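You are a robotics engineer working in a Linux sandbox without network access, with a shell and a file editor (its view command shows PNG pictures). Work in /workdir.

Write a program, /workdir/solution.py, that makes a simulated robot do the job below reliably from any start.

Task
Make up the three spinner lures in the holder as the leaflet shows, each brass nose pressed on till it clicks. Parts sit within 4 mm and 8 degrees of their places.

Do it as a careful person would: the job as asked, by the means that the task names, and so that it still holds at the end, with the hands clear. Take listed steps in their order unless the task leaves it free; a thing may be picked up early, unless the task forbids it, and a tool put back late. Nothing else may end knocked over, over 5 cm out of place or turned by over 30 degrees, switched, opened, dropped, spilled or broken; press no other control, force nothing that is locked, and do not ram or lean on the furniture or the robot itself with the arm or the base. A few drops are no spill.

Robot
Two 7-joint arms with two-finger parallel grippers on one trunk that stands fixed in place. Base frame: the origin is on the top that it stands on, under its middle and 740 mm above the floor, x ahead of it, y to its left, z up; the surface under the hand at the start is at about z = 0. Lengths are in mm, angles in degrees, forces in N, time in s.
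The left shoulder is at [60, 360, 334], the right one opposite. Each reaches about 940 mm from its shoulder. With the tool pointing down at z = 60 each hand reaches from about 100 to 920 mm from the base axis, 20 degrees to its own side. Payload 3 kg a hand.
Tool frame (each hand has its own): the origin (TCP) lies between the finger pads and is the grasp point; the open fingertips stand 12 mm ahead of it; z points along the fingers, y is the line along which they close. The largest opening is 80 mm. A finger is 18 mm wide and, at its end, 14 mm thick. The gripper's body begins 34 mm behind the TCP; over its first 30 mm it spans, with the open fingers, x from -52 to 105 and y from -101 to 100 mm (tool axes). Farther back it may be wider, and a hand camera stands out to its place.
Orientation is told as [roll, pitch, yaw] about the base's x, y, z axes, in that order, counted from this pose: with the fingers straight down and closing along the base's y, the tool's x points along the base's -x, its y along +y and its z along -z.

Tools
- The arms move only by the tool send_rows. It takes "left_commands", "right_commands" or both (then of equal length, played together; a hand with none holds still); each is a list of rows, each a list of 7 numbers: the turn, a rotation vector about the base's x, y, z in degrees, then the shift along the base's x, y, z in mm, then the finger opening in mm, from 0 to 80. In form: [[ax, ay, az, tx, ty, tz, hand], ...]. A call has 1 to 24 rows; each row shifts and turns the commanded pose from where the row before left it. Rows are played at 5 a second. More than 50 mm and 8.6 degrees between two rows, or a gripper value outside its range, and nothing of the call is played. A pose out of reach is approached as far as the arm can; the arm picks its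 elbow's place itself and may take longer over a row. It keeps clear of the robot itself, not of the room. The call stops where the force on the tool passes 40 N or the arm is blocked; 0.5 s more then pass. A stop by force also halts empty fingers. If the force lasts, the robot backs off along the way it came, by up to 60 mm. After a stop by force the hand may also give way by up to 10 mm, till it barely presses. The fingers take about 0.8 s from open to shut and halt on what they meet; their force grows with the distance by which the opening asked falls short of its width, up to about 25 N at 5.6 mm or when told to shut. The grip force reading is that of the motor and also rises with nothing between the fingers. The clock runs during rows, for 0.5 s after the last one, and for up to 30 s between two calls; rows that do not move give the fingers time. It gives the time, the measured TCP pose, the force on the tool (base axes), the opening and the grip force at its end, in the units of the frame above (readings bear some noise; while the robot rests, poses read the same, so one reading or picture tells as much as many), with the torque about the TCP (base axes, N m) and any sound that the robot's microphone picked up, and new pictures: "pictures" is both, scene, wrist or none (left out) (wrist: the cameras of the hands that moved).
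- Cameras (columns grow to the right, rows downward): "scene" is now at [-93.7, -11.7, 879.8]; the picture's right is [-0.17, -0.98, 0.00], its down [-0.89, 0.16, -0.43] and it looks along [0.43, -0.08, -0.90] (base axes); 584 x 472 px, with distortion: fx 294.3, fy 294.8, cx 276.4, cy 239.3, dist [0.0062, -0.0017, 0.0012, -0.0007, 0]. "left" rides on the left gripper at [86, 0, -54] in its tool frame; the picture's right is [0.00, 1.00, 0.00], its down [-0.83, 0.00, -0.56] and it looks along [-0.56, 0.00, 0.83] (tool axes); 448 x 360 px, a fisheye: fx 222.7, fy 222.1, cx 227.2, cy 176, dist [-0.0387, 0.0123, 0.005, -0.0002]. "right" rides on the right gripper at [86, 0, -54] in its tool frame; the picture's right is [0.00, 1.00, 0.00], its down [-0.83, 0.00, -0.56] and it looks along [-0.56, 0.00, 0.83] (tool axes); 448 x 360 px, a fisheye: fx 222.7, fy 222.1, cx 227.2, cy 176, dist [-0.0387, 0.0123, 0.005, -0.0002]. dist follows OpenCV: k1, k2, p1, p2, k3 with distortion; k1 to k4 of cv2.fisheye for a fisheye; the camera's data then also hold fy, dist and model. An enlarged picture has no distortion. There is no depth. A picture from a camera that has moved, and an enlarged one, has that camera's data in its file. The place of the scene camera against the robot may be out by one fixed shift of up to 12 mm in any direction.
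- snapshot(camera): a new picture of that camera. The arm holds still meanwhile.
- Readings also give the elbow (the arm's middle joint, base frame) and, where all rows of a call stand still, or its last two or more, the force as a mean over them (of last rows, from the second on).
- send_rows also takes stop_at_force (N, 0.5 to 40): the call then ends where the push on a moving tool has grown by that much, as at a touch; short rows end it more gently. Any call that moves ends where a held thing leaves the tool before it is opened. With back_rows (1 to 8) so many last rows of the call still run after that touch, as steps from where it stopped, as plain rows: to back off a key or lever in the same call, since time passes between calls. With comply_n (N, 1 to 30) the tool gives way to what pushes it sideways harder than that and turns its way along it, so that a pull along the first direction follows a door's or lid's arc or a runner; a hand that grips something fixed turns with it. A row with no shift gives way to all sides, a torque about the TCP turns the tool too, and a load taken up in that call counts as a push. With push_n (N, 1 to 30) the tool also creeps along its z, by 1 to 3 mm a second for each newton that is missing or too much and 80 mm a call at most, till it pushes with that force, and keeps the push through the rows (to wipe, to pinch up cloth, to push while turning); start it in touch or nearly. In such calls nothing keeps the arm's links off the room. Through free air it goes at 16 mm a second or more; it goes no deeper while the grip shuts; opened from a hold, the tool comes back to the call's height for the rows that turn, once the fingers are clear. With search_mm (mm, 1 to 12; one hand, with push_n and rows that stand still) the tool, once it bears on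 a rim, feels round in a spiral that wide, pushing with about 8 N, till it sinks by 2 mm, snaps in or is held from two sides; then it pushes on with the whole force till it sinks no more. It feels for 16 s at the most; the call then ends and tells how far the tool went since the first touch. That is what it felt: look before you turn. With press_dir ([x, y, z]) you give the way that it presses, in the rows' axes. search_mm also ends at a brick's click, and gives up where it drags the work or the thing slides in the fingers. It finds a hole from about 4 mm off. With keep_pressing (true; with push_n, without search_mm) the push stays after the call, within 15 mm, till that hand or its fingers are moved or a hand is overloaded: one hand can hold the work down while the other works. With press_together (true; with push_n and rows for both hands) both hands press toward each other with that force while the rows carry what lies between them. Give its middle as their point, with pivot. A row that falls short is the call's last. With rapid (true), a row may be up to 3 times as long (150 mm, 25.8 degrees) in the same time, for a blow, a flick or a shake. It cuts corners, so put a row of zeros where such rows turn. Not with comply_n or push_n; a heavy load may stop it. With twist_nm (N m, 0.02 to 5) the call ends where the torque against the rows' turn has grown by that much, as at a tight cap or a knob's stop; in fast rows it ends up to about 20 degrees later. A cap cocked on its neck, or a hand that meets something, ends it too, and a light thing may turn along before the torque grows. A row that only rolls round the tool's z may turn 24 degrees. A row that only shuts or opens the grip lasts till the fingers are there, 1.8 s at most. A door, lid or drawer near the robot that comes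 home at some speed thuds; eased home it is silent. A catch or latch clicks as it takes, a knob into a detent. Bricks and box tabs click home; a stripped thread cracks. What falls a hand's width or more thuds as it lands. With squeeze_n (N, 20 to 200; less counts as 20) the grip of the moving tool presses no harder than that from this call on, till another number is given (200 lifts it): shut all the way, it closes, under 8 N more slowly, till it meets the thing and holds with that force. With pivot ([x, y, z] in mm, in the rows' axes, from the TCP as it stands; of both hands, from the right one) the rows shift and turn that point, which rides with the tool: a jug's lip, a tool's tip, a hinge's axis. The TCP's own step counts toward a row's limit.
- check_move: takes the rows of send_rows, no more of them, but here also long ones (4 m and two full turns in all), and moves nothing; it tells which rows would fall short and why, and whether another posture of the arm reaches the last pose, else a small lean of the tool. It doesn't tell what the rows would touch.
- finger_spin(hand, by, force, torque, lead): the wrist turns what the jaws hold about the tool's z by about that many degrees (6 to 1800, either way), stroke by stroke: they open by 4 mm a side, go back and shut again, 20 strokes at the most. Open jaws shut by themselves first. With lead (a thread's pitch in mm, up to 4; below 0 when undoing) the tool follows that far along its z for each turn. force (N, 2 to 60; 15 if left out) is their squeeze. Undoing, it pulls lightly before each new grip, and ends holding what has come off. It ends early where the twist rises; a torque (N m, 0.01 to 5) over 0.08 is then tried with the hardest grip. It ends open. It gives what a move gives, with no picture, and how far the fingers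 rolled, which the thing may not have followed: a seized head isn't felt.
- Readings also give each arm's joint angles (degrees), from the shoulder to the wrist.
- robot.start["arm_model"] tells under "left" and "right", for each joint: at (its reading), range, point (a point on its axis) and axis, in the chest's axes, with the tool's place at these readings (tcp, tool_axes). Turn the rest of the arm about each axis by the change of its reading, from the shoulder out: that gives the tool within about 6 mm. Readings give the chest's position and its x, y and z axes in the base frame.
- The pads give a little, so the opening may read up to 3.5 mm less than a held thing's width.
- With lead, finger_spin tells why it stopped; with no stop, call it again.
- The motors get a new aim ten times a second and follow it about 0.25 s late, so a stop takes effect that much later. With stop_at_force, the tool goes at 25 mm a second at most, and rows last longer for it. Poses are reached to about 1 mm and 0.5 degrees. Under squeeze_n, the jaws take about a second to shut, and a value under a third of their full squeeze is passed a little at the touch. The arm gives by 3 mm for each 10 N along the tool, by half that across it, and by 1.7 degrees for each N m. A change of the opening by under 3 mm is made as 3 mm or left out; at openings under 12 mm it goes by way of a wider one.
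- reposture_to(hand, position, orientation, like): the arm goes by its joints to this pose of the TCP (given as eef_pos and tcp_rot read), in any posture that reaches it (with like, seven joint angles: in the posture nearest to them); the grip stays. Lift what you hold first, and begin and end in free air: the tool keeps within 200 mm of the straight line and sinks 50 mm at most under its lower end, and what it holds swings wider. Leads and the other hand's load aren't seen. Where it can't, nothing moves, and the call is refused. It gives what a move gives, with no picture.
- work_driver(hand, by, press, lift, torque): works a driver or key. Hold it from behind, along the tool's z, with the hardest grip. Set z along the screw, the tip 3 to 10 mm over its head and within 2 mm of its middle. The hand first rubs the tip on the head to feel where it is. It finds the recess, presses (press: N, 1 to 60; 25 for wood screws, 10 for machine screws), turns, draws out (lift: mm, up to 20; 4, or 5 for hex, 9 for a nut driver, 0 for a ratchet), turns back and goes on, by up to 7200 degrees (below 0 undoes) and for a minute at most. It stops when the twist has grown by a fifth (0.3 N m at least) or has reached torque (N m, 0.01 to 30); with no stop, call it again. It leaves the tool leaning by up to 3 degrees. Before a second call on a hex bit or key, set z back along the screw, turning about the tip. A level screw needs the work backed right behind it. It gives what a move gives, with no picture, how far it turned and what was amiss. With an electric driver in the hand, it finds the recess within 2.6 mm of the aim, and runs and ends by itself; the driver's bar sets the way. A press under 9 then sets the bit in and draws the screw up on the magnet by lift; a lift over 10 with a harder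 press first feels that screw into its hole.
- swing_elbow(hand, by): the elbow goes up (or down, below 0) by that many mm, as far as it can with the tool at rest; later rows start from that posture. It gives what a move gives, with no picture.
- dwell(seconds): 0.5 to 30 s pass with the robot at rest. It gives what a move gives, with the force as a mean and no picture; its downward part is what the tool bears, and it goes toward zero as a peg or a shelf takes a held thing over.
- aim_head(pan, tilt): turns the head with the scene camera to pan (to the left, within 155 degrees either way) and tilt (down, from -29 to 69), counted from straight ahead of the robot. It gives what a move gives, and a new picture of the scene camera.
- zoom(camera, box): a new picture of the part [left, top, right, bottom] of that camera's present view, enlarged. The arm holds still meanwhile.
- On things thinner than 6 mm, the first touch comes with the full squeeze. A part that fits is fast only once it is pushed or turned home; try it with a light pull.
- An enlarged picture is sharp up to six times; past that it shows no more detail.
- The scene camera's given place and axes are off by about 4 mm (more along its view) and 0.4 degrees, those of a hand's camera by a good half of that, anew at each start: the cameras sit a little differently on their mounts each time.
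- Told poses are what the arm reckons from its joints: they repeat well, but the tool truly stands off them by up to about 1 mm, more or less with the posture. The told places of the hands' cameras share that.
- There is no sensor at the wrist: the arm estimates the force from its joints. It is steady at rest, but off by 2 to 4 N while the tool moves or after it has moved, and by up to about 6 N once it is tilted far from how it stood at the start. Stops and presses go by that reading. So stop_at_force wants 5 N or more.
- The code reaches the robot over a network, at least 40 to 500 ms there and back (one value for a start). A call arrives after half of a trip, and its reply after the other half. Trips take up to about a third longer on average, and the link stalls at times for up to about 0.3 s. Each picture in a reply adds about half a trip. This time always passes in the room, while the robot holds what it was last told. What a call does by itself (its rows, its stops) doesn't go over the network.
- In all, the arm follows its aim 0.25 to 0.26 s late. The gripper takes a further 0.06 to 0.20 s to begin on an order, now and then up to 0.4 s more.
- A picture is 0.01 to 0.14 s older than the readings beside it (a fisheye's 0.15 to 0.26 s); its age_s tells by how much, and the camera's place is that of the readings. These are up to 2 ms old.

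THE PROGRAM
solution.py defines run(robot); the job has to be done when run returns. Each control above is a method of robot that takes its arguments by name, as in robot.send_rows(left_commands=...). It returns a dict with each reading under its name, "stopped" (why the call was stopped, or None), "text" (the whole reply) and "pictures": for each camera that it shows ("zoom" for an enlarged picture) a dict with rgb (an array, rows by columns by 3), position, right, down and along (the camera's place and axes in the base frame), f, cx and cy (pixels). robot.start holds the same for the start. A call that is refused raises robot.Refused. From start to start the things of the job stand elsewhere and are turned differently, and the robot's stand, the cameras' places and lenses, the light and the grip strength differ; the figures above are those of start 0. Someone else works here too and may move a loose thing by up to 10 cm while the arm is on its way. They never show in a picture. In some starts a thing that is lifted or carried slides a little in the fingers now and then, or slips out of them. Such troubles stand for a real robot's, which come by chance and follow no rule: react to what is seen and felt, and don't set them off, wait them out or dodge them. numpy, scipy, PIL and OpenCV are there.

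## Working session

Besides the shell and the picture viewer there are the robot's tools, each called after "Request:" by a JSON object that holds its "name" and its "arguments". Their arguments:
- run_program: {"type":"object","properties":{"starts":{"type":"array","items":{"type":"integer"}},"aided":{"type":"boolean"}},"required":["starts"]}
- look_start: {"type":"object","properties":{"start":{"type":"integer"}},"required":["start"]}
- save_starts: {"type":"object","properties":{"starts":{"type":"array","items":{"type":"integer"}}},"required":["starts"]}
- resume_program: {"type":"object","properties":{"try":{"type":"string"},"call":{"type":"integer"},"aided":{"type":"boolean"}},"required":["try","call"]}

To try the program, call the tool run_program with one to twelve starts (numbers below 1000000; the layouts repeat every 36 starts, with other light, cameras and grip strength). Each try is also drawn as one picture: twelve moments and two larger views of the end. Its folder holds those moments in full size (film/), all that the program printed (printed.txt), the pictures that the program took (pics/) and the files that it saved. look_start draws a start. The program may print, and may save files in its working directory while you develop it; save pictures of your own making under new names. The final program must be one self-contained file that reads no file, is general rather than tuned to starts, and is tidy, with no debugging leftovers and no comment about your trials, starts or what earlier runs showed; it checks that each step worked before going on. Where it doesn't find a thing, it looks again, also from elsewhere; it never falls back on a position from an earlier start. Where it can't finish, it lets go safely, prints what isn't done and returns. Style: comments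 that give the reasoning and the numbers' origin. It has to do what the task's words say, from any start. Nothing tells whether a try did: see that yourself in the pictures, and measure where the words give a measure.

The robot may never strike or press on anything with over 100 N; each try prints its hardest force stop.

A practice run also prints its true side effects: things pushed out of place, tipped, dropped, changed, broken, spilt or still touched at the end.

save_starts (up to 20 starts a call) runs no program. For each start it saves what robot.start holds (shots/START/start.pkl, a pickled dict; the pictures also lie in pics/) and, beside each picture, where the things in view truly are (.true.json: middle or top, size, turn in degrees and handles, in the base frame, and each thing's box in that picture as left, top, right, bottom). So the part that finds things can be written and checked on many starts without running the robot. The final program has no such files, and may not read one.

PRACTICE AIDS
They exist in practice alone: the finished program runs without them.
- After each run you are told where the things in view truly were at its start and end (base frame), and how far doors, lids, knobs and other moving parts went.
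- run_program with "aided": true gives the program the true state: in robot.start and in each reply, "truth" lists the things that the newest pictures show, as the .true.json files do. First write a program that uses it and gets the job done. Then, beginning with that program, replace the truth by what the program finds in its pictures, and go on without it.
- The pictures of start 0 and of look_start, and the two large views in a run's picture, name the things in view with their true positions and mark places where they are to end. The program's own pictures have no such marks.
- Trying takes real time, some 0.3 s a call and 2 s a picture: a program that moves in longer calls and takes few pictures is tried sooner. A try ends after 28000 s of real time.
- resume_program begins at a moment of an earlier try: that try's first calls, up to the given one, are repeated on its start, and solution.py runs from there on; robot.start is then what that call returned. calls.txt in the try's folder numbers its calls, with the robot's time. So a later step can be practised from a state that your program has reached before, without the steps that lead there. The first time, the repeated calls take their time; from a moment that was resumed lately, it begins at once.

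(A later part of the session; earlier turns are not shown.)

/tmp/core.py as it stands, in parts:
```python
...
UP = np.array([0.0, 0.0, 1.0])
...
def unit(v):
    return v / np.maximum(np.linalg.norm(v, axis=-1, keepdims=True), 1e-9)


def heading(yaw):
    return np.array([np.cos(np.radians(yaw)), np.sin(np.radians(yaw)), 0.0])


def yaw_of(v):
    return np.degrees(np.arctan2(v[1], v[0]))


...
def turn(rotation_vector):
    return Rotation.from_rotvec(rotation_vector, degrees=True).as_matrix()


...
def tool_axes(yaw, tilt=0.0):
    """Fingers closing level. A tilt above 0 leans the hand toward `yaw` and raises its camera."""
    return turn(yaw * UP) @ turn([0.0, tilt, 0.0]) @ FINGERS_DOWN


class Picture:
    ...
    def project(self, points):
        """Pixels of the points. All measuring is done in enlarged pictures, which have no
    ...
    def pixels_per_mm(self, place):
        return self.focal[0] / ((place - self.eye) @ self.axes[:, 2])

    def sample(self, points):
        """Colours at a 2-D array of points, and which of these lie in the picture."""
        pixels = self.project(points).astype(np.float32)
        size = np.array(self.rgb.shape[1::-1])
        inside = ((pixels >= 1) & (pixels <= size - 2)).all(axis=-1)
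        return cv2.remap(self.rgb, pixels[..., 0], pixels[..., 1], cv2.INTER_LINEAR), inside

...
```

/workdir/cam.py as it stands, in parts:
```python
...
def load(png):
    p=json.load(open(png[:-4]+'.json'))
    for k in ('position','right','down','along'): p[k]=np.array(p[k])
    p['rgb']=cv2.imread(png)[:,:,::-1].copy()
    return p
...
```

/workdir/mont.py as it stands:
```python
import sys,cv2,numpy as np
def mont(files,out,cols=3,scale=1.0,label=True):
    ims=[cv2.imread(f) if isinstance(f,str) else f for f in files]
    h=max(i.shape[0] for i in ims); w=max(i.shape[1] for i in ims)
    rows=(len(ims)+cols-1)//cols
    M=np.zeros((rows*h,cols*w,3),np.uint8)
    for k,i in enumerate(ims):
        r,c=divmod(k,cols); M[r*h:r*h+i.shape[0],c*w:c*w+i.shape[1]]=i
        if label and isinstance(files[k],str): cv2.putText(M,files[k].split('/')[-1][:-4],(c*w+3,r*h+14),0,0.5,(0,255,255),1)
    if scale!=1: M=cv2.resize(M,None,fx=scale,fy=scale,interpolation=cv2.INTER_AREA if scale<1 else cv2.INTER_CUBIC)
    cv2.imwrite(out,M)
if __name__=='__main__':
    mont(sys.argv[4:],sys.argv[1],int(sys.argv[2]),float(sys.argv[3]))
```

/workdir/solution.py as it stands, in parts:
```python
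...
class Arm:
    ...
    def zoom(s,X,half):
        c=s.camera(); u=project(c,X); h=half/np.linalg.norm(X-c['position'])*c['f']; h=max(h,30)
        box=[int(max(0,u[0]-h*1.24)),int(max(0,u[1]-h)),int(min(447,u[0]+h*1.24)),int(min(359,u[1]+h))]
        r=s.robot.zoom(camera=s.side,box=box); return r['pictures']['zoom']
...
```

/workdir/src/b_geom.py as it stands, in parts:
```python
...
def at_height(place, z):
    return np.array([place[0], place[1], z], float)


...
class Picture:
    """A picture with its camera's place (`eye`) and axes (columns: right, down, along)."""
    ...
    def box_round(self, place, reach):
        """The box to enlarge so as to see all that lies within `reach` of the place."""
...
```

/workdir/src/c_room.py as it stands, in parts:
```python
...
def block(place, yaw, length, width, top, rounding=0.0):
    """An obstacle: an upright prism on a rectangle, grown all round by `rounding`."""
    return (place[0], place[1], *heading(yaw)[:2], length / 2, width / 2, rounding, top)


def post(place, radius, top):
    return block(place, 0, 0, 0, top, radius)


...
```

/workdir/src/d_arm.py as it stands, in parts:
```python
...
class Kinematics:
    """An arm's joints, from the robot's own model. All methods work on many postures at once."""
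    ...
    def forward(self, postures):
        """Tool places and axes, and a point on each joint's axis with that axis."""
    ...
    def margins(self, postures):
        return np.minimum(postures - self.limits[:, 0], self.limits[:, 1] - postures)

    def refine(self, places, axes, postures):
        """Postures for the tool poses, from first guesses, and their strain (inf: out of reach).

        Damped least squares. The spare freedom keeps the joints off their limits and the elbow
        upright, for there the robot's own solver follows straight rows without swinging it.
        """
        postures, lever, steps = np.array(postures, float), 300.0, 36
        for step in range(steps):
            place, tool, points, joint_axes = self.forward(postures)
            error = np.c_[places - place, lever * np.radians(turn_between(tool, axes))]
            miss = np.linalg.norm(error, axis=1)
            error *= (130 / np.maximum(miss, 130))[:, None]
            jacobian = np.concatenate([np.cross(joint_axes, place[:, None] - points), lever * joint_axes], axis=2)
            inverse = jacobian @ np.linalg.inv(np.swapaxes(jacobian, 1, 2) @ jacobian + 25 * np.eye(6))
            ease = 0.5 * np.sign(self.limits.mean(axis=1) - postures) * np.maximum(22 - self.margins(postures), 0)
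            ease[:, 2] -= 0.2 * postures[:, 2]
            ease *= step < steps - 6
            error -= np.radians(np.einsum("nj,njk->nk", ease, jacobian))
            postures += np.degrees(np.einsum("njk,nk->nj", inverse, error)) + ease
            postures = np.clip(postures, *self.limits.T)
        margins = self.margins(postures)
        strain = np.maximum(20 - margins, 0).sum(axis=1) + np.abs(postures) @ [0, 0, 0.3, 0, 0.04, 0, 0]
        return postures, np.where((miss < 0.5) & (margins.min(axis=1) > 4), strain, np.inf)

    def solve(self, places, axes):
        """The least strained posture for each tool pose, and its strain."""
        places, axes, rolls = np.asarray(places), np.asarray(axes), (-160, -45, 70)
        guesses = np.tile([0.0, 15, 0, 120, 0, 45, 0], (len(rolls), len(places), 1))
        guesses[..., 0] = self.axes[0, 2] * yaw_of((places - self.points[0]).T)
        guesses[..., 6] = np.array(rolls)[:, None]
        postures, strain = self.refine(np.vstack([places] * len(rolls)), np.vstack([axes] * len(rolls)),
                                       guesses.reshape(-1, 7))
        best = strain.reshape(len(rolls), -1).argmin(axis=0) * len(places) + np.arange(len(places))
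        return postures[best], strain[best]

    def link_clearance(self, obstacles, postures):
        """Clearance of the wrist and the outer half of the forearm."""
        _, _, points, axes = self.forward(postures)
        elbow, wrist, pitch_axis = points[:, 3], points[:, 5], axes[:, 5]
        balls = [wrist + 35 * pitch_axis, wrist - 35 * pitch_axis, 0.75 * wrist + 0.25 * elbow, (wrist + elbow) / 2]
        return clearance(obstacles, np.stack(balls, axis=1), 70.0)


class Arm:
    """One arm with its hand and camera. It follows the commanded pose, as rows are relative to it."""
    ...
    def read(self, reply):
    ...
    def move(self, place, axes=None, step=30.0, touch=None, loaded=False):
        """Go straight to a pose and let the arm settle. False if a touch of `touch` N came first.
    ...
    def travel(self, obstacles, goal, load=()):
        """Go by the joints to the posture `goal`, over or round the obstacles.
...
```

```bash
cd /workdir && python3 - <<'E'
p='src/d_arm.py'; s=open(p).read()
a=s.index('        places, axes, rolls = np.asarray'); b=s.index('    def link_clearance')
s=s[:a]+'''        places, axes = np.asarray(places), np.asarray(axes)
        # Near its base an arm only reaches with the elbow swung aside, so that is tried as well.
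        seeds = np.array([[0.0, 15, swing, 130, 0, 45, roll] for swing in (0, -45, 45) for roll in (-160, -45, 70)])
        guesses = np.repeat(seeds[:, None], len(places), axis=1)
        guesses[..., 0] = self.axes[0, 2] * yaw_of((places - self.points[0]).T) - 0.6 * guesses[..., 2]
        postures, strain = self.refine(np.vstack([places] * len(seeds)), np.vstack([axes] * len(seeds)),
                                       guesses.reshape(-1, 7))
        best = strain.reshape(len(seeds), -1).argmin(axis=0) * len(places) + np.arange(len(places))
        return postures[best], strain[best]

'''+s[b:]
s=s.replace('''            ease = 0.5 * np.sign(self.limits.mean(axis=1) - postures) * np.maximum(22 - self.margins(postures), 0)
            ease[:, 2] -= 0.2 * postures[:, 2]
''','''            ease = np.sign(self.limits.mean(axis=1) - postures) * np.maximum(16 - self.margins(postures), 0) ** 2 / 7
            ease[:, 2] -= 0.1 * postures[:, 2]
''')
open(p,'w').write(s)
E
cat src/[a-d]_*.py > /tmp/core.py; cat > /tmp/t1.py <<'E'
exec(open('/tmp/core.py').read())
import pickle,time
np.set_printoptions(precision=0,suppress=True,linewidth=160)
st=pickle.load(open('/workdir/shots/0/start.pkl','rb'))
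K=Kinematics(st,'right')
for r in (340,318,300,280,250):
  for z in (14,70,140):
    P=[np.array([60,-360,z])+r*heading(35)]*4; R=[tool_axes(y,0) for y in (-135,-45,45,135)]
    q,s=K.solve(P,R); print(r,z,s,q[1],K.forward(q)[2][1,3])
E
python3 /tmp/t1.py; grep -o "right_joint angles[^]]*]" runs/009_start0/calls.txt | head -3; head -c 600 runs/009_start0/calls.txt
```

```text
340 14 [8. 8. 8. 8.] [ 43.  19.   0. 161.  35.  -0.  54.] [ 192. -235.  605.]
340 70 [13. 12. 12. 13.] [ 35.   5.  -0. 166.   0.   9.  80.] [ 148. -298.  642.]
340 140 [14. 13. 13. 13.] [ 35. -12.  -0. 167.  -0.  25.  80.] [  72. -351.  660.]
318 14 [10.  9. 10. 10.] [ 51.  19.  -2. 160.  63.   1.  32.] [ 176. -219.  605.]
318 70 [17. 16. 16. 16.] [ 35.   2.  -0. 170.   0.   8.  80.] [ 139. -305.  646.]
318 140 [inf inf inf inf] [ 104.  -89.  -87.  163.  -87.   90. -209.] [ 218. -646.  341.]
300 14 [10. 11. 10. 10.] [ 49.  19.   2. 161.  73.  -1.  23.] [ 177. -221.  605.]
300 70 [inf inf inf inf] [ -70.   52.   80.  165.  -88.   51. -209.] [ 223. -577.  516.]
300 140 [inf inf inf inf] [ 101.  -90.  -87.  166.  -87.   90. -209.] [ 200. -655.  341.]
280 14 [11. 13. 12. 11.] [ 44.  19.   8. 161.  88.  -3.   9.] [ 182. -224.  605.]
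280 70 [inf inf inf inf] [ 106.  -50.  -99.  168.  -89.   49. -209.] [ 207. -578.  527.]
280 140 [inf inf inf inf] [  96.  -90.  -87.  170.  -87.   91. -209.] [ 177. -665.  339.]
250 14 [12. 12. 12. 12.] [  20.   20.   -4.  160. -111.   -1. -187.] [ 234. -302.  604.]
250 70 [inf inf inf inf] [ 100.  -44.  -97.  173.  -89.   43. -209.] [ 179. -567.  556.]
250 140 [inf inf inf inf] [  89.  -91.  -87.  174.  -87.   91. -209.] [ 135. -678.  333.]
1 1.5 s send_rows
2 4.4 s send_rows
3 6.3 s send_rows
4 8.1 s send_rows
5 9.6 s send_rows
6 9.8 s zoom
7 11.9 s send_rows
8 13.4 s send_rows
9 13.6 s zoom
10 13.9 s zoom
11 15.8 s send_rows
12 17.5 s send_rows
13 17.7 s zoom
14 20.3 s send_rows
15 20.5 s zoom
16 21.7 s send_rows
17 23.6 s send_rows
18 24.7 s send_rows
19 26.3 s send_rows
20 27.8 s send_rows
21 28.1 s zoom
22 30.2 s send_rows
23 31.5 s send_rows
24 31.7 s zoom
25 32.0 s zoom
26 33.9 s send_rows
27 35.6 s send_rows
28 35.9 s zoom
29 38.4 s send_rows
30 38.6 s zoom
31 39.9 s send_rows
32 41.9 s send_rows
33 43.1 s send_rows
34 44
```

```bash
cd /workdir && python3 - <<'E'
p='src/d_arm.py'; s=open(p).read()
a=s.index('        places, axes = np.asarray(places), np.asarray(axes)'); b=s.index('    def link_clearance')
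s=s[:a]+'''        places, axes, rolls = np.asarray(places), np.asarray(axes), (-160, -45, 70)
        guesses = np.repeat([[[0.0, 15, 0, 120, 0, 45, roll]] for roll in rolls], len(places), axis=1)
        guesses[..., 0] = self.axes[0, 2] * yaw_of((places - self.points[0]).T)
        postures, strain = self.refine(np.vstack([places] * len(rolls)), np.vstack([axes] * len(rolls)),
                                       guesses.reshape(-1, 7))
        best = strain.reshape(len(rolls), -1).argmin(axis=0) * len(places) + np.arange(len(places))
        return postures[best], strain[best]

'''+s[b:]
s=s.replace('''            ease = np.sign(self.limits.mean(axis=1) - postures) * np.maximum(16 - self.margins(postures), 0) ** 2 / 7
            ease[:, 2] -= 0.1 * postures[:, 2]
''','''            ease = 0.4 * np.sign(self.limits.mean(axis=1) - postures) * np.maximum(20 - self.margins(postures), 0)
            ease[:, 2:4] = postures[:, 2:4] * [-0.2, 0]
''')
open(p,'w').write(s)
E
cat > dev/d1.py <<'E'
import pickle, json
np.set_printoptions(precision=1,suppress=True,linewidth=160)
def run(robot):
    sg=1 if robot.start['head pan, tilt'][0]<0 else -1
    N,W=heading(45*sg),heading(-45*sg)
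    near,far=[Arm(robot,s) for s in (('right','left') if sg>0 else ('left','right'))]
    obs=[block(N*1040,45*sg,1000,4000,2000),post((0,0),70,1200),block(N*300+W*500,-45*sg,900,500,270)]
    for arm,q in ((far,[32,-42,0,135,0,87,0]),(near,[-60,-10,0,125,0,65,0])):
        arm.move(at_height(arm.place,400),step=45)
        arm.travel(obs,np.array(q,float)); print(arm.side,arm.place,arm.posture)
    r=robot.aim_head(pan=-30*sg,tilt=62); cam=Picture(r['pictures']['scene']); T={}
    tiles=[]
    for a in (-20,250):
        for b in (20,270,520,770):
            r=robot.zoom(camera='scene',box=cam.box_round(N*a+W*b,165)); tiles.append(r['pictures']['zoom'])
            for t in r['truth']: T[(t['name'],tuple(t['centre']))]=t
    pickle.dump(dict(sg=sg,tiles=tiles,truth=list(T.values()),start={k:v for k,v in robot.start.items() if k!='pictures'}),open('survey.pkl','wb'))
    print(len(T),r.get('t'))
E
cat src/[a-d]_*.py dev/d1.py > solution.py
```

```text
(no output)
```

Request:
{"name": "run_program", "arguments": {"starts": [108,110], "aided": true}}

```text
start 108: the program ran to its end; ended at 14 s after 15 calls; force stops 0; side effects: none; picture: runs/015_start108/film.png
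truly, at the start (base frame, mm): yellow lure body middle [454.0, -154.0, 49.0], turned -44.0 degrees; big red bead middle [602.0, -190.0, 7.0], turned 43.0 degrees; gold propeller middle [315.0, 41.0, 5.0], turned 32.0 degrees; small black bead middle [359.0, -1.0, 6.0], turned 41.0 degrees; green lure body middle [380.0, -81.0, 49.0], turned -44.0 degrees; big orange bead middle [103.0, -70.0, 7.0], turned 78.0 degrees; silver propeller middle [441.0, -252.0, 5.0], turned -116.0 degrees; small white bead middle [477.0, -222.0, 6.0], turned 151.0 degrees; blue lure body middle [417.0, -118.0, 49.0], turned -44.0 degrees; big pink bead middle [202.0, -143.0, 7.0], turned -101.0 degrees; gold propeller middle [361.0, -307.0, 5.0], turned 105.0 degrees; brass nose middle [569.0, -155.0, 7.0], turned 32.0 degrees; brass nose middle [147.0, -130.0, 7.0], turned -33.0 degrees; brass nose middle [695.0, -427.0, 7.0], turned 179.0 degrees; leaflet middle [640.0, -13.0, 133.0], turned -45.0 degrees; lure body rack middle [417.0, -118.0, 9.0], turned -44.0 degrees
truly, at the end (base frame, mm): yellow lure body middle [454.0, -154.0, 49.0], turned -44.0 degrees; big red bead middle [602.0, -190.0, 7.0], turned 43.0 degrees; gold propeller middle [315.0, 41.0, 5.0], turned 32.0 degrees; small black bead middle [359.0, -1.0, 6.0], turned 41.0 degrees; green lure body middle [380.0, -81.0, 49.0], turned -44.0 degrees; big orange bead middle [103.0, -70.0, 7.0], turned 78.0 degrees; silver propeller middle [441.0, -252.0, 5.0], turned -116.0 degrees; small white bead middle [477.0, -222.0, 6.0], turned 151.0 degrees; blue lure body middle [417.0, -118.0, 49.0], turned -44.0 degrees; big pink bead middle [202.0, -143.0, 7.0], turned -101.0 degrees; gold propeller middle [361.0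, -307.0, 5.0], turned 105.0 degrees; brass nose middle [569.0, -155.0, 7.0], turned 32.0 degrees; brass nose middle [147.0, -130.0, 7.0], turned -33.0 degrees; brass nose middle [695.0, -427.0, 7.0], turned 179.0 degrees
left [336.  187.7 479.2] [ 32.9 -42.1  -0.7 135.2  -0.3  86.9   0.2]
right [ 308.4 -790.8  364.8] [-61.5 -10.    1.5 125.    0.2  65.1   0. ]
15 None

start 110: the program ran to its end; ended at 12 s after 15 calls; force stops 0; side effects: none; picture: runs/015_start110/film.png
truly, at the start (base frame, mm): yellow lure body middle [410.0, 89.0, 49.0], turned -103.0 degrees; big red bead middle [262.0, -62.0, 7.0], turned 144.0 degrees; gold propeller middle [559.0, 182.0, 5.0], turned 55.0 degrees; small black bead middle [569.0, 129.0, 6.0], turned -139.0 degrees; green lure body middle [434.0, 190.0, 49.0], turned -103.0 degrees; big orange bead middle [421.0, 412.0, 7.0], turned -176.0 degrees; silver propeller middle [361.0, -55.0, 5.0], turned 77.0 degrees; blue lure body middle [422.0, 139.0, 49.0], turned -103.0 degrees; big pink bead middle [305.0, -42.0, 7.0], turned 86.0 degrees; gold propeller middle [411.0, 334.0, 5.0], turned -21.0 degrees; small yellow bead middle [616.0, 455.0, 6.0], turned -115.0 degrees; brass nose middle [371.0, 6.0, 7.0], turned 29.0 degrees; brass nose middle [543.0, 493.0, 7.0], turned -69.0 degrees; brass nose middle [480.0, 44.0, 7.0], turned -105.0 degrees; leaflet middle [621.0, -11.0, 133.0], turned -131.0 degrees; bead board middle [548.0, 350.0, 9.0], turned -135.0 degrees
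truly, at the end (base frame, mm): yellow lure body middle [410.0, 89.0, 49.0], turned -103.0 degrees; big red bead middle [262.0, -62.0, 7.0], turned 144.0 degrees; gold propeller middle [559.0, 182.0, 5.0], turned 55.0 degrees; small black bead middle [569.0, 129.0, 6.0], turned -139.0 degrees; green lure body middle [434.0, 190.0, 49.0], turned -103.0 degrees; big orange bead middle [421.0, 412.0, 7.0], turned -176.0 degrees; silver propeller middle [361.0, -55.0, 5.0], turned 77.0 degrees; blue lure body middle [422.0, 139.0, 49.0], turned -103.0 degrees; big pink bead middle [305.0, -42.0, 7.0], turned 86.0 degrees; gold propeller middle [411.0, 334.0, 5.0], turned -21.0 degrees; small yellow bead middle [616.0, 455.0, 6.0], turned -115.0 degrees; brass nose middle [371.0, 6.0, 7.0], turned 29.0 degrees; brass nose middle [543.0, 493.0, 7.0], turned -69.0 degrees; brass nose middle [480.0, 44.0, 7.0], turned -105.0 degrees
right [ 336.2 -187.7  479.8] [ 32.4 -42.   -0.3 135.   -0.2  87.    0.1]
left [308.7 790.2 365.3] [-60.6 -10.1   0.6 125.1   0.4  64.9  -0.5]
15 None
```

```bash
cd /workdir && cat > dev/s1.py <<'E'
exec(open('/tmp/core.py').read())
import pickle,sys,glob
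from mont import mont
def top(tiles,N,W,z=8):
    a,b=np.meshgrid(np.arange(440,-170,-1.),np.arange(-120,900.),indexing='ij')
    pts=a[...,None]*N+b[...,None]*W+z*UP
    out=np.zeros(pts.shape,np.uint8); best=np.full(a.shape,1e9)
    for t in tiles:
        rgb,ins=t.sample(pts); d=np.abs(t.project(pts)-224).max(-1); m=ins&(d<best); out[m]=rgb[m]; best[m]=d[m]
    return out
ims=[]
for f in sorted(glob.glob('runs/015*/survey.pkl')):
    d=pickle.load(open(f,'rb')); sg=d['sg']
    print([t['rgb'].shape for t in d['tiles']][:1],[round(t['f']) for t in d['tiles']])
    ims.append(top([Picture(t) for t in d['tiles']],heading(45*sg),heading(-45*sg))[:,:,::-1])
mont(ims,'v/m.png',1,1.3)
E
cat src/[a-d]_*.py > /tmp/core.py; PYTHONPATH=. python3 dev/s1.py
```

```text
Traceback (most recent call last):
  File "/workdir/dev/s1.py", line 1, in <module>
    exec(open('/tmp/core.py').read())
    ~~~~^^^^^^^^^^^^^^^^^^^^^^^^^^^^^
  File "<string>", line 12, in <module>
ModuleNotFoundError: No module named 'cv2'
```

View /workdir/v/m.png

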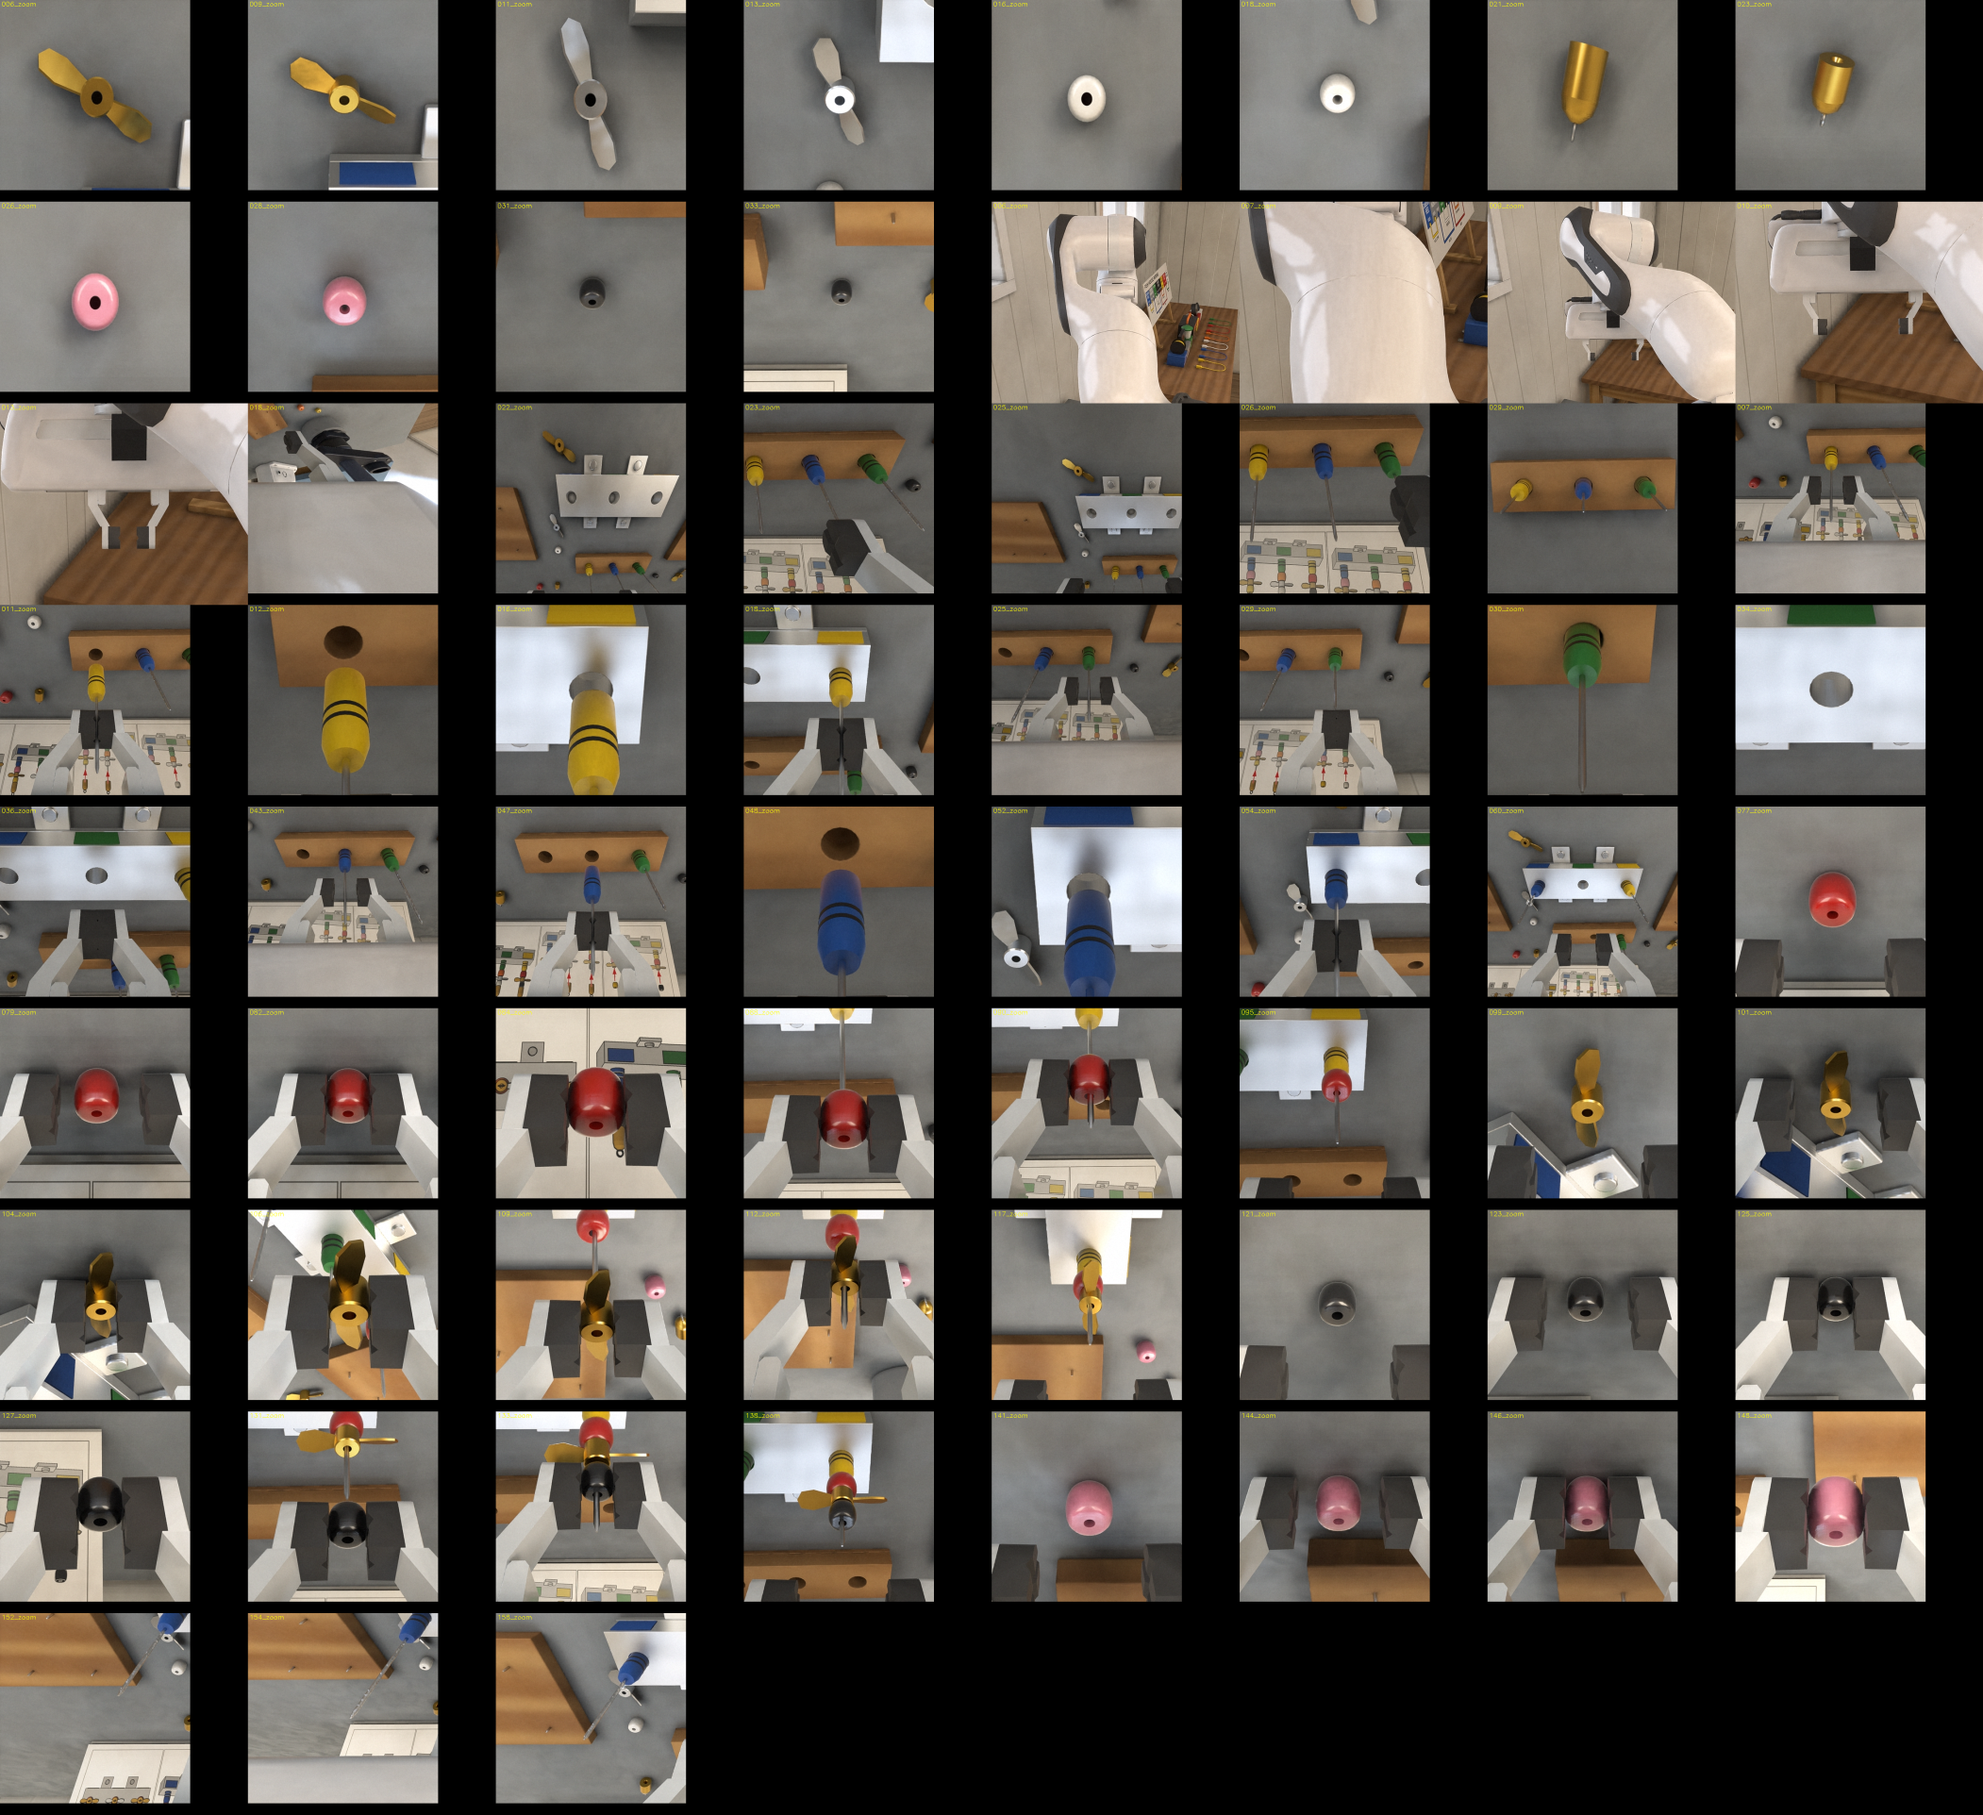

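```bash
cd /workdir && cp mont.py cam.py dev/ && rm v/m.png && python3 dev/s1.py
```

```text
[(475, 584, 3)] [1182, 1341, 1504, 1664, 1227, 1389, 1551, 1665]
[(475, 584, 3)] [1183, 1342, 1504, 1514, 1227, 1388, 1514, 1515]
```

View /workdir/v/m.png

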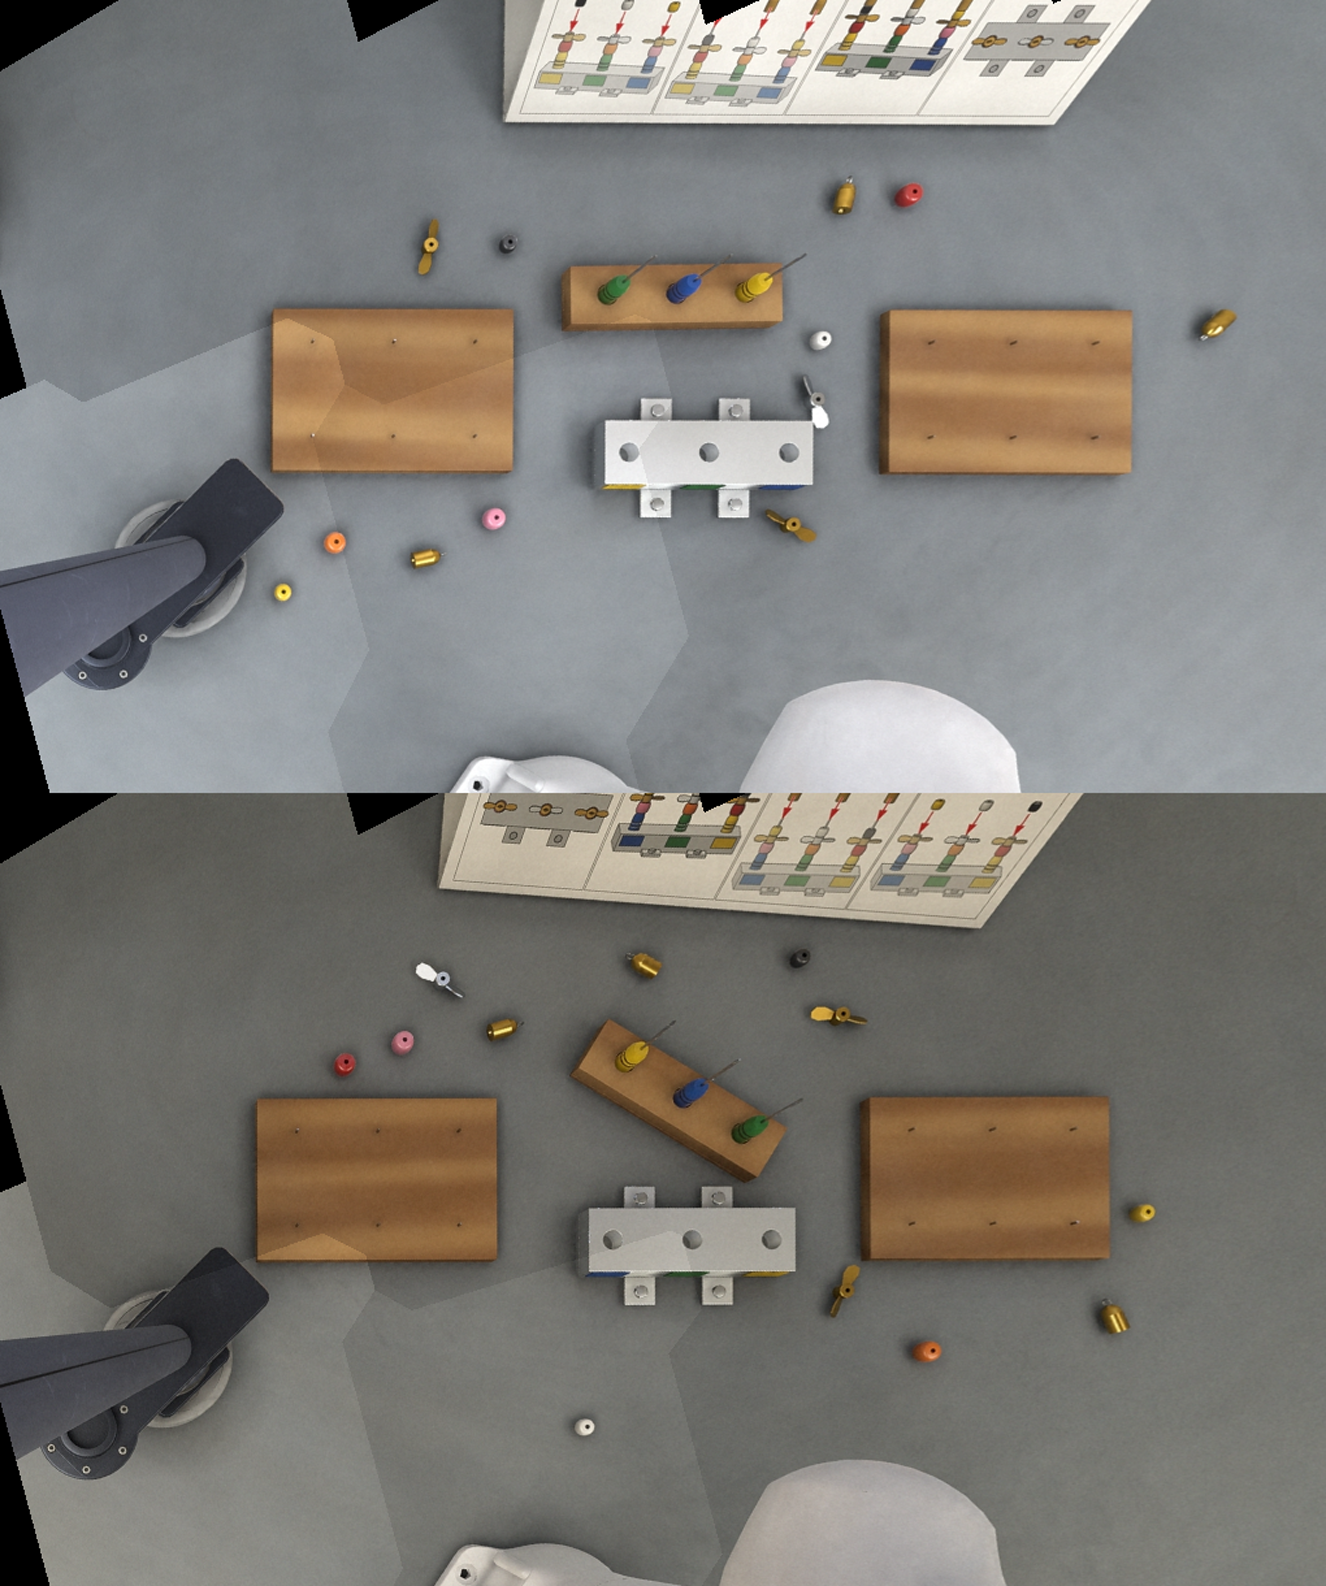

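```bash
cd /workdir && cat > src/e_fit.py <<'E'
# ---------------------------------------------------------------------------------------------
# Measuring things by their outlines
# ---------------------------------------------------------------------------------------------

def circle(radius, height, middle=(0, 0), sides=36):
    angles = np.linspace(0, 2 * np.pi, sides + 1)
    return np.c_[middle[0] + radius * np.cos(angles), middle[1] + radius * np.sin(angles), np.full(sides + 1, height)]


def lathed(*profile):
    """Points on a solid of revolution, from pairs of height and radius."""
    return np.vstack([circle(radius, height) for height, radius in profile])


def cuboid(length, width, height):
    return np.array(list(itertools.product((-length / 2, length / 2), (-width / 2, width / 2), (0, height))), float)


@dataclass(eq=False)
class Shape:
    """A thing's form in its own frame: z along its bore, from the middle of its underside."""
    name: str
    solids: list                              # point sets; the outline of each one's hull shows
    rims: list = field(default_factory=list)  # (closed line, normal of the face it lies on)
    spacing: float = 0.7                      # of the points taken along the outline

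    def __post_init__(self):
        self.points = np.vstack(self.solids or [line for line, _ in self.rims])
        core = self.solids[0] if self.solids else self.points
        self.middle = (core.min(axis=0) + core.max(axis=0)) / 2

    def edges(self, place, axes, picture):
        """Points on the edges that the camera sees of the thing, and the edges' directions."""
        lines, hulls = [], []
        for solid in self.solids:
            points = place + solid @ axes.T
            pixels = picture.project(points).astype(np.float32)
            corners = cv2.convexHull(pixels, returnPoints=False)[:, 0]
            lines.append(points[np.r_[corners, corners[0]]])
            hulls.append(pixels[corners])
        for line, normal in self.rims:
            points = place + line @ axes.T
            if (axes @ normal) @ unit(picture.eye - points[0]) > 0.12:
                lines.append(points)
        points, tangents = [], []
        for index, line in enumerate(lines):
            steps = np.diff(line, axis=0)
            sight = unit(line[0] - picture.eye)
            length = np.r_[0, np.cumsum(np.linalg.norm(np.cross(steps, sight), axis=1) + 1e-9)]
            marks = np.arange(self.spacing / 2, length[-1], self.spacing)
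            step = np.searchsorted(length, marks) - 1
            dots = line[step] + steps[step] * ((marks - length[step]) / np.diff(length)[step])[:, None]
            shown = np.ones(len(dots), bool)
            if index < len(hulls):
                # Where two solids overlap in the picture, their outlines are hidden or faint.
                pixels = picture.project(dots)
                for hull in hulls[:index] + hulls[index + 1:]:
                    sides, offsets = np.roll(hull, -1, axis=0) - hull, pixels[:, None] - hull
                    shown &= (sides[:, 0] * offsets[..., 1] - sides[:, 1] * offsets[..., 0] < 0).any(axis=1)
            points.append(dots[shown])
            tangents.append(unit(steps[step[shown]]))
        return np.vstack(points), np.vstack(tangents)


@dataclass(eq=False)
class Fit:
    """A shape at a pose, with the share of its edges that the pictures bear out."""
    shape: Shape
    place: np.ndarray
    axes: np.ndarray
    share: float = 0.0
    length: float = 0.0  # of the edges that ought to show

    @property
    def evidence(self):
        # Clutter alone bears out about a third of any outline.
        return (self.share - 0.35) * self.length

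    @property
    def middle(self):
        return self.place + self.axes @ self.shape.middle

    @property
    def points(self):
        return self.place + self.shape.points @ self.axes.T

    @property
    def tilt(self):
        return np.degrees(np.arccos(np.clip(self.axes[2, 2], -1, 1)))


def edge_map(picture, blur):
    """Thinned edges as (cos, sin) of twice their direction, blurred; 1 on a clear edge."""
    maps = picture.edge_maps
    if "thin" not in maps:
        # On a log scale a black bead stands out as well as a white one.
        smooth = cv2.GaussianBlur(np.log(picture.rgb.astype(np.float32) + 20), (0, 0), 1.3)
        dx, dy = (cv2.Sobel(smooth, cv2.CV_32F, *order, scale=0.45) for order in ((1, 0), (0, 1)))
        doubled = np.dstack([(dx * dx - dy * dy).sum(axis=2), 2 * (dx * dy).sum(axis=2)])
        power = np.linalg.norm(doubled, axis=2)
        angle = np.arctan2(doubled[..., 1], doubled[..., 0]) / 2
        rows, columns = np.indices(power.shape, np.float32)
        crest = np.ones(power.shape, bool)
        for way in (1, -1):
            crest &= power >= cv2.remap(power, columns + way * np.cos(angle), rows + way * np.sin(angle), cv2.INTER_LINEAR)
        # Steps of more than some 6 % count in full, the grain of the picture hardly at all.
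        maps["thin"] = doubled * (crest / (power + 0.06 ** 2))[..., None]
    blur = round(max(blur, 0.8), 1)
    if blur not in maps:
        wide = cv2.GaussianBlur(maps["thin"], (0, 0), blur) * np.float32(blur * np.sqrt(2 * np.pi))
        maps[blur] = wide / np.maximum(np.linalg.norm(wide, axis=2, keepdims=True), 1)
    return maps[blur]


def edge_directions(picture, points, tangents):
    """What edge_map would hold at the points if the edges were there."""
    u, v = unit(picture.project(points + 0.1 * tangents) - picture.project(points)).T
    return np.stack([v * v - u * u, -2 * u * v], axis=-1)


def edges_across(picture, points, tangents, offsets):
    """Directions across the edges, and how well the picture shows each edge at the offsets."""
    across = unit(np.cross(points - picture.eye, tangents))
    pixels = picture.project(points[:, None] + offsets[:, None] * across[:, None]).astype(np.float32)
    found = cv2.remap(edge_map(picture, 1.0), pixels[..., 0], pixels[..., 1], cv2.INTER_LINEAR)
    match = np.einsum("nok,nk->no", found, edge_directions(picture, points, tangents))
    # Only edges within some 25 degrees of the right direction count.
    return across, np.maximum(3 * match - 2 * np.linalg.norm(found, axis=2), 0)


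def refine(start, pictures, shifts, turns, frame=np.eye(3), reach=1.2, hidden=None):
    """Slide a fit onto the edges in the pictures.

    `shifts` and `turns` tell how far it may be expected to lie off `start`, along and about the
    axes of `frame`; `reach` how far off an edge may be. `hidden` picks out points that are covered.
    """
    shape, middle, axes = start.shape, start.middle, start.axes
    stiffness = 1 / np.maximum(np.r_[shifts, np.radians(turns)], 1e-4) ** 2
    change = np.zeros(6)
    for scale in np.r_[np.geomspace(reach, 0.15, 11), 0.15, 0.15]:
        normal, pull, shown = np.diag(stiffness), -stiffness * change, []
        for picture in pictures:
            points, tangents = shape.edges(middle - axes @ shape.middle, axes, picture)
            if hidden:
                free = ~hidden(points, picture)
                points, tangents = points[free], tangents[free]
            if len(points) == 0:
                continue
            pixel = 1 / picture.pixels_per_mm(middle)
            width = max(scale, 0.8 * pixel)
            offsets = np.arange(-int(2.5 * width / pixel + 1), int(2.5 * width / pixel + 1) + 1) * pixel
            across, found = edges_across(picture, points, tangents, offsets)
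            found = found * np.exp(-0.5 * (offsets / width) ** 2)
            total = found.sum(axis=1)
            # Neighbouring points share their errors, hence the wide 3 * width.
            weight = total / (total + 0.7) / (3 * width) ** 2
            jacobian = np.c_[across @ frame, np.cross(points - middle, across) @ frame]
            normal += jacobian.T @ (jacobian * weight[:, None])
            pull += jacobian.T @ (weight * (found @ offsets) / (total + 1e-6))
            shown.append(found.max(axis=1))
        step = 1.5 * np.linalg.solve(normal, pull) if scale > 0.16 else np.linalg.solve(normal, pull)
        change += step
        middle, axes = middle + frame @ step[:3], turn(np.degrees(frame @ step[3:])) @ axes
    shown = np.concatenate(shown or [[0.0]])
    return Fit(shape, middle - axes @ shape.middle, axes, float(np.minimum(shown / 0.6, 1).mean()), len(shown) * shape.spacing)


def scan(guesses, pictures, shifts, blur=0.8, hidden=None):
    """Each guess moved by that one of the shifts at which its edges match best, best first."""
    results, views = [], []
    centre = guesses[0].middle
    for picture in pictures:
        per_mm = picture.pixels_per_mm(centre)
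        shrink = min(1.0, 1.6 / (blur * per_mm))
        small = cv2.resize(edge_map(picture, blur * per_mm), None, fx=shrink, fy=shrink, interpolation=cv2.INTER_AREA)
        moves = np.round((picture.project(centre + shifts) - picture.project(centre)) * shrink).astype(int)
        views.append((picture, shrink, small, moves))
    for guess in guesses:
        scores, count = np.zeros(len(shifts)), 0
        for picture, shrink, small, moves in views:
            points, tangents = guess.shape.edges(guess.place, guess.axes, picture)
            if hidden:
                free = ~hidden(points, picture)
                points, tangents = points[free], tangents[free]
            if len(points) == 0:
                continue
            pixels = np.round((picture.project(points) + 0.5) * shrink - 0.5).astype(int)
            corner = pixels.min(axis=0)
            template = np.zeros((*(np.ptp(pixels, axis=0) + 1)[::-1], 2), np.float32)
            np.add.at(template, tuple((pixels - corner).T[::-1]), edge_directions(picture, points, tangents))
            left, top = corner + moves.min(axis=0)
            size = np.ptp(moves, axis=0) + template.shape[1::-1]
            window = cv2.warpAffine(small, np.float32([[1, 0, -left], [0, 1, -top]]), tuple(map(int, size)), flags=cv2.INTER_NEAREST)
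            scores += cv2.matchTemplate(window, template, cv2.TM_CCORR)[tuple((moves - moves.min(axis=0)).T[::-1])]
            count += len(points)
        best = scores.argmax()
        results.append(Fit(guess.shape, guess.place + shifts[best], guess.axes, scores[best] / max(count, 1), count * guess.shape.spacing))
    return sorted(results, key=lambda fit: -fit.evidence)


def lattice(reach, step, heights=(0,)):
    """Shifts that cover a disc at each of the heights."""
    ticks = np.arange(-int(reach / step), int(reach / step) + 1) * step
    grid = np.stack(np.meshgrid(ticks, ticks, heights), axis=-1).reshape(-1, 3).astype(float)
    return grid[np.hypot(grid[:, 0], grid[:, 1]) <= reach]


E
cat > src/f_things.py <<'E'
# ---------------------------------------------------------------------------------------------
# The things of the job. Their sizes were measured in close-up pictures of the hand cameras.
# ---------------------------------------------------------------------------------------------

BORE = 1.85


def end_rims(height, *radii):
    return [(circle(radius, z), way * UP) for radius in radii for z, way in ((0, -1), (height, 1))]


def bead(name, diameter, height):
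    barrel = [(0.0, 0.66), (0.03, 0.74), (0.14, 0.88), (0.3, 0.97), (0.5, 1.0)]
    barrel += [(1 - h, r) for h, r in barrel]
    return Shape(name, [lathed(*[(h * height, r * diameter / 2) for h, r in barrel])], end_rims(height, BORE))


def blade(way):
    outline = [(5, 2.0), (12, 4.6), (17, 4.8), (22, 2.0)]
    pitch = np.radians(30)
    return np.array([(way * along, way * side * half * np.cos(pitch) - way * skin * np.sin(pitch),
                      5 + side * half * np.sin(pitch) + skin * np.cos(pitch))
                     for along, half in outline for side in (-1, 1) for skin in (-0.4, 0.4)])


BIG_BEAD = bead("big bead", 16, 14)
SMALL_BEAD = bead("small bead", 13, 11)
PROPELLER = Shape("propeller", [lathed((0, 5.5), (10, 5.5)), blade(1), blade(-1)], end_rims(10, BORE))
NOSE = Shape("nose", [lathed((0, 7), (14.5, 7), (17.5, 5.5), (20.5, 2.3))], [(circle(2.8, 0), -UP)])
BODY = Shape("body", [lathed((0, 6.5), (1, 7), (32, 7), (40, 4.5)), lathed((40, 1), (87, 1), (90, 0.3))])


E
cat > dev/ov.py <<'E'
def overlay(pic,fits,scale=1,col=(255,0,255)):
    im=cv2.resize(pic.rgb[:,:,::-1],None,fx=scale,fy=scale,interpolation=cv2.INTER_CUBIC).copy()
    for f in fits:
        P,_=f.shape.edges(f.place,f.axes,pic)
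        for u in (pic.project(P)+.5)*scale-.5:
            if abs(u).max()<5000: cv2.circle(im,(int(u[0]*16),int(u[1]*16)),12,col,-1,cv2.LINE_AA,4)
    return im
def loadpic(f):
    import json
    d=json.load(open(f[:-4]+'.json')); d['rgb']=cv2.imread(f)[:,:,::-1]; return Picture(d)
def crop(im,pic,X,r,scale,out=440):
    u=pic.project(X)*scale; h=r*pic.pixels_per_mm(X)*scale
    M=np.float32([[out/2/h,0,out/2-u[0]*out/2/h],[0,out/2/h,out/2-u[1]*out/2/h]]); return cv2.warpAffine(im,M,(out,out),flags=cv2.INTER_AREA)
import pickle,sys,glob,time
from mont import mont
np.set_printoptions(precision=2,suppress=True,linewidth=170)
E
cat > dev/f1.py <<'E'
exec(open('/tmp/core.py').read()); exec(open('dev/ov.py').read())
ims=[]
def go(f,shape,place,axes,r,reach=6,turns=(10,10,10),fr=None):
    p=loadpic('runs/'+f+'_zoom.png'); t=time.time()
    sight=unit(np.array(place)-p.eye); a=unit(np.cross(sight,[.3,.2,1])); b=np.cross(sight,a)
    sh=lattice(reach,.7); sh=sh[:,:1]*a+sh[:,1:2]*b
    g=scan([Fit(shape,np.array(place,float),A) for A in axes],[p],sh)[0]; t1=time.time()-t
    fit=refine(g,[p],(3,3,3),turns); print(f,shape.name,round(g.share,2),round(fit.share,2),fit.place,fit.tilt,t1,time.time()-t)
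    ims.append(crop(overlay(p,[fit],3),p,fit.middle,r,3))
I=[np.eye(3)]
go('014_start0/pics/177',NOSE,[303.5,-177,82],I,17)
go('014_start0/pics/177',SMALL_BEAD,[303.5,-177,70],I,10)
go('013_start0/pics/171',PROPELLER,[303.5,-177,60],[turn(UP*y) for y in range(0,180,6)],25)
go('014_start0/pics/177',PROPELLER,[303.5,-177,60],[turn(UP*y) for y in range(0,180,6)],25)
go('005_start0/pics/006',PROPELLER,[361,-307,0],[turn(UP*y) for y in range(0,180,6)],27)
go('005_start0/pics/008',PROPELLER,[361,-307,0],[turn(UP*y) for y in range(0,180,6)],27)
go('009_start0/pics/077',BIG_BEAD,[602,-190,0],I,12)
go('014_start0/pics/146',NOSE,[708,-427,7],[turn(UP*179)@turn([0,90,0])],17)
go('008_start0/pics/030',BODY,[380,-81,4],I,40)
mont(ims,'v/m.png',3,1)
E
cat src/[a-f]_*.py > /tmp/core.py; rm v/m.png; python3 dev/f1.py
```

```text
014_start0/pics/177 nose 0.61 0.48 [ 300.52 -179.29   83.29] 1.3295086879801634 0.056992292404174805 0.08016180992126465
014_start0/pics/177 small bead 0.86 0.78 [ 303.24 -176.55   71.05] 0.23034271886513877 0.048450469970703125 0.07115054130554199
013_start0/pics/171 propeller 0.59 0.51 [ 302.72 -176.92   61.91] 4.716199294530564 0.09223484992980957 0.12485909461975098
014_start0/pics/177 propeller 0.6 0.51 [ 303.25 -175.73   61.05] 2.647660330201005 0.07736778259277344 0.1056208610534668
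005_start0/pics/006 propeller 0.76 0.64 [ 359.93 -308.11   -0.09] 2.4609577007704653 0.10506463050842285 0.13201189041137695Traceback (most recent call last):
  File "/workdir/dev/f1.py", line 16, in <module>
    go('005_start0/pics/008',PROPELLER,[361,-307,0],[turn(UP*y) for y in range(0,180,6)],27)
    ~~^^^^^^^^^^^^^^^^^^^^^^^^^^^^^^^^^^^^^^^^^^^^^^^^^^^^^^^^^^^^^^^^^^^^^^^^^^^^^^^^^^^^^^
  File "/workdir/dev/f1.py", line 4, in go
    p=loadpic('runs/'+f+'_zoom.png'); t=time.time()
  File "<string>", line 10, in loadpic
FileNotFoundError: [Errno 2] No such file or directory: 'runs/005_start0/pics/008_zoom.json'
```

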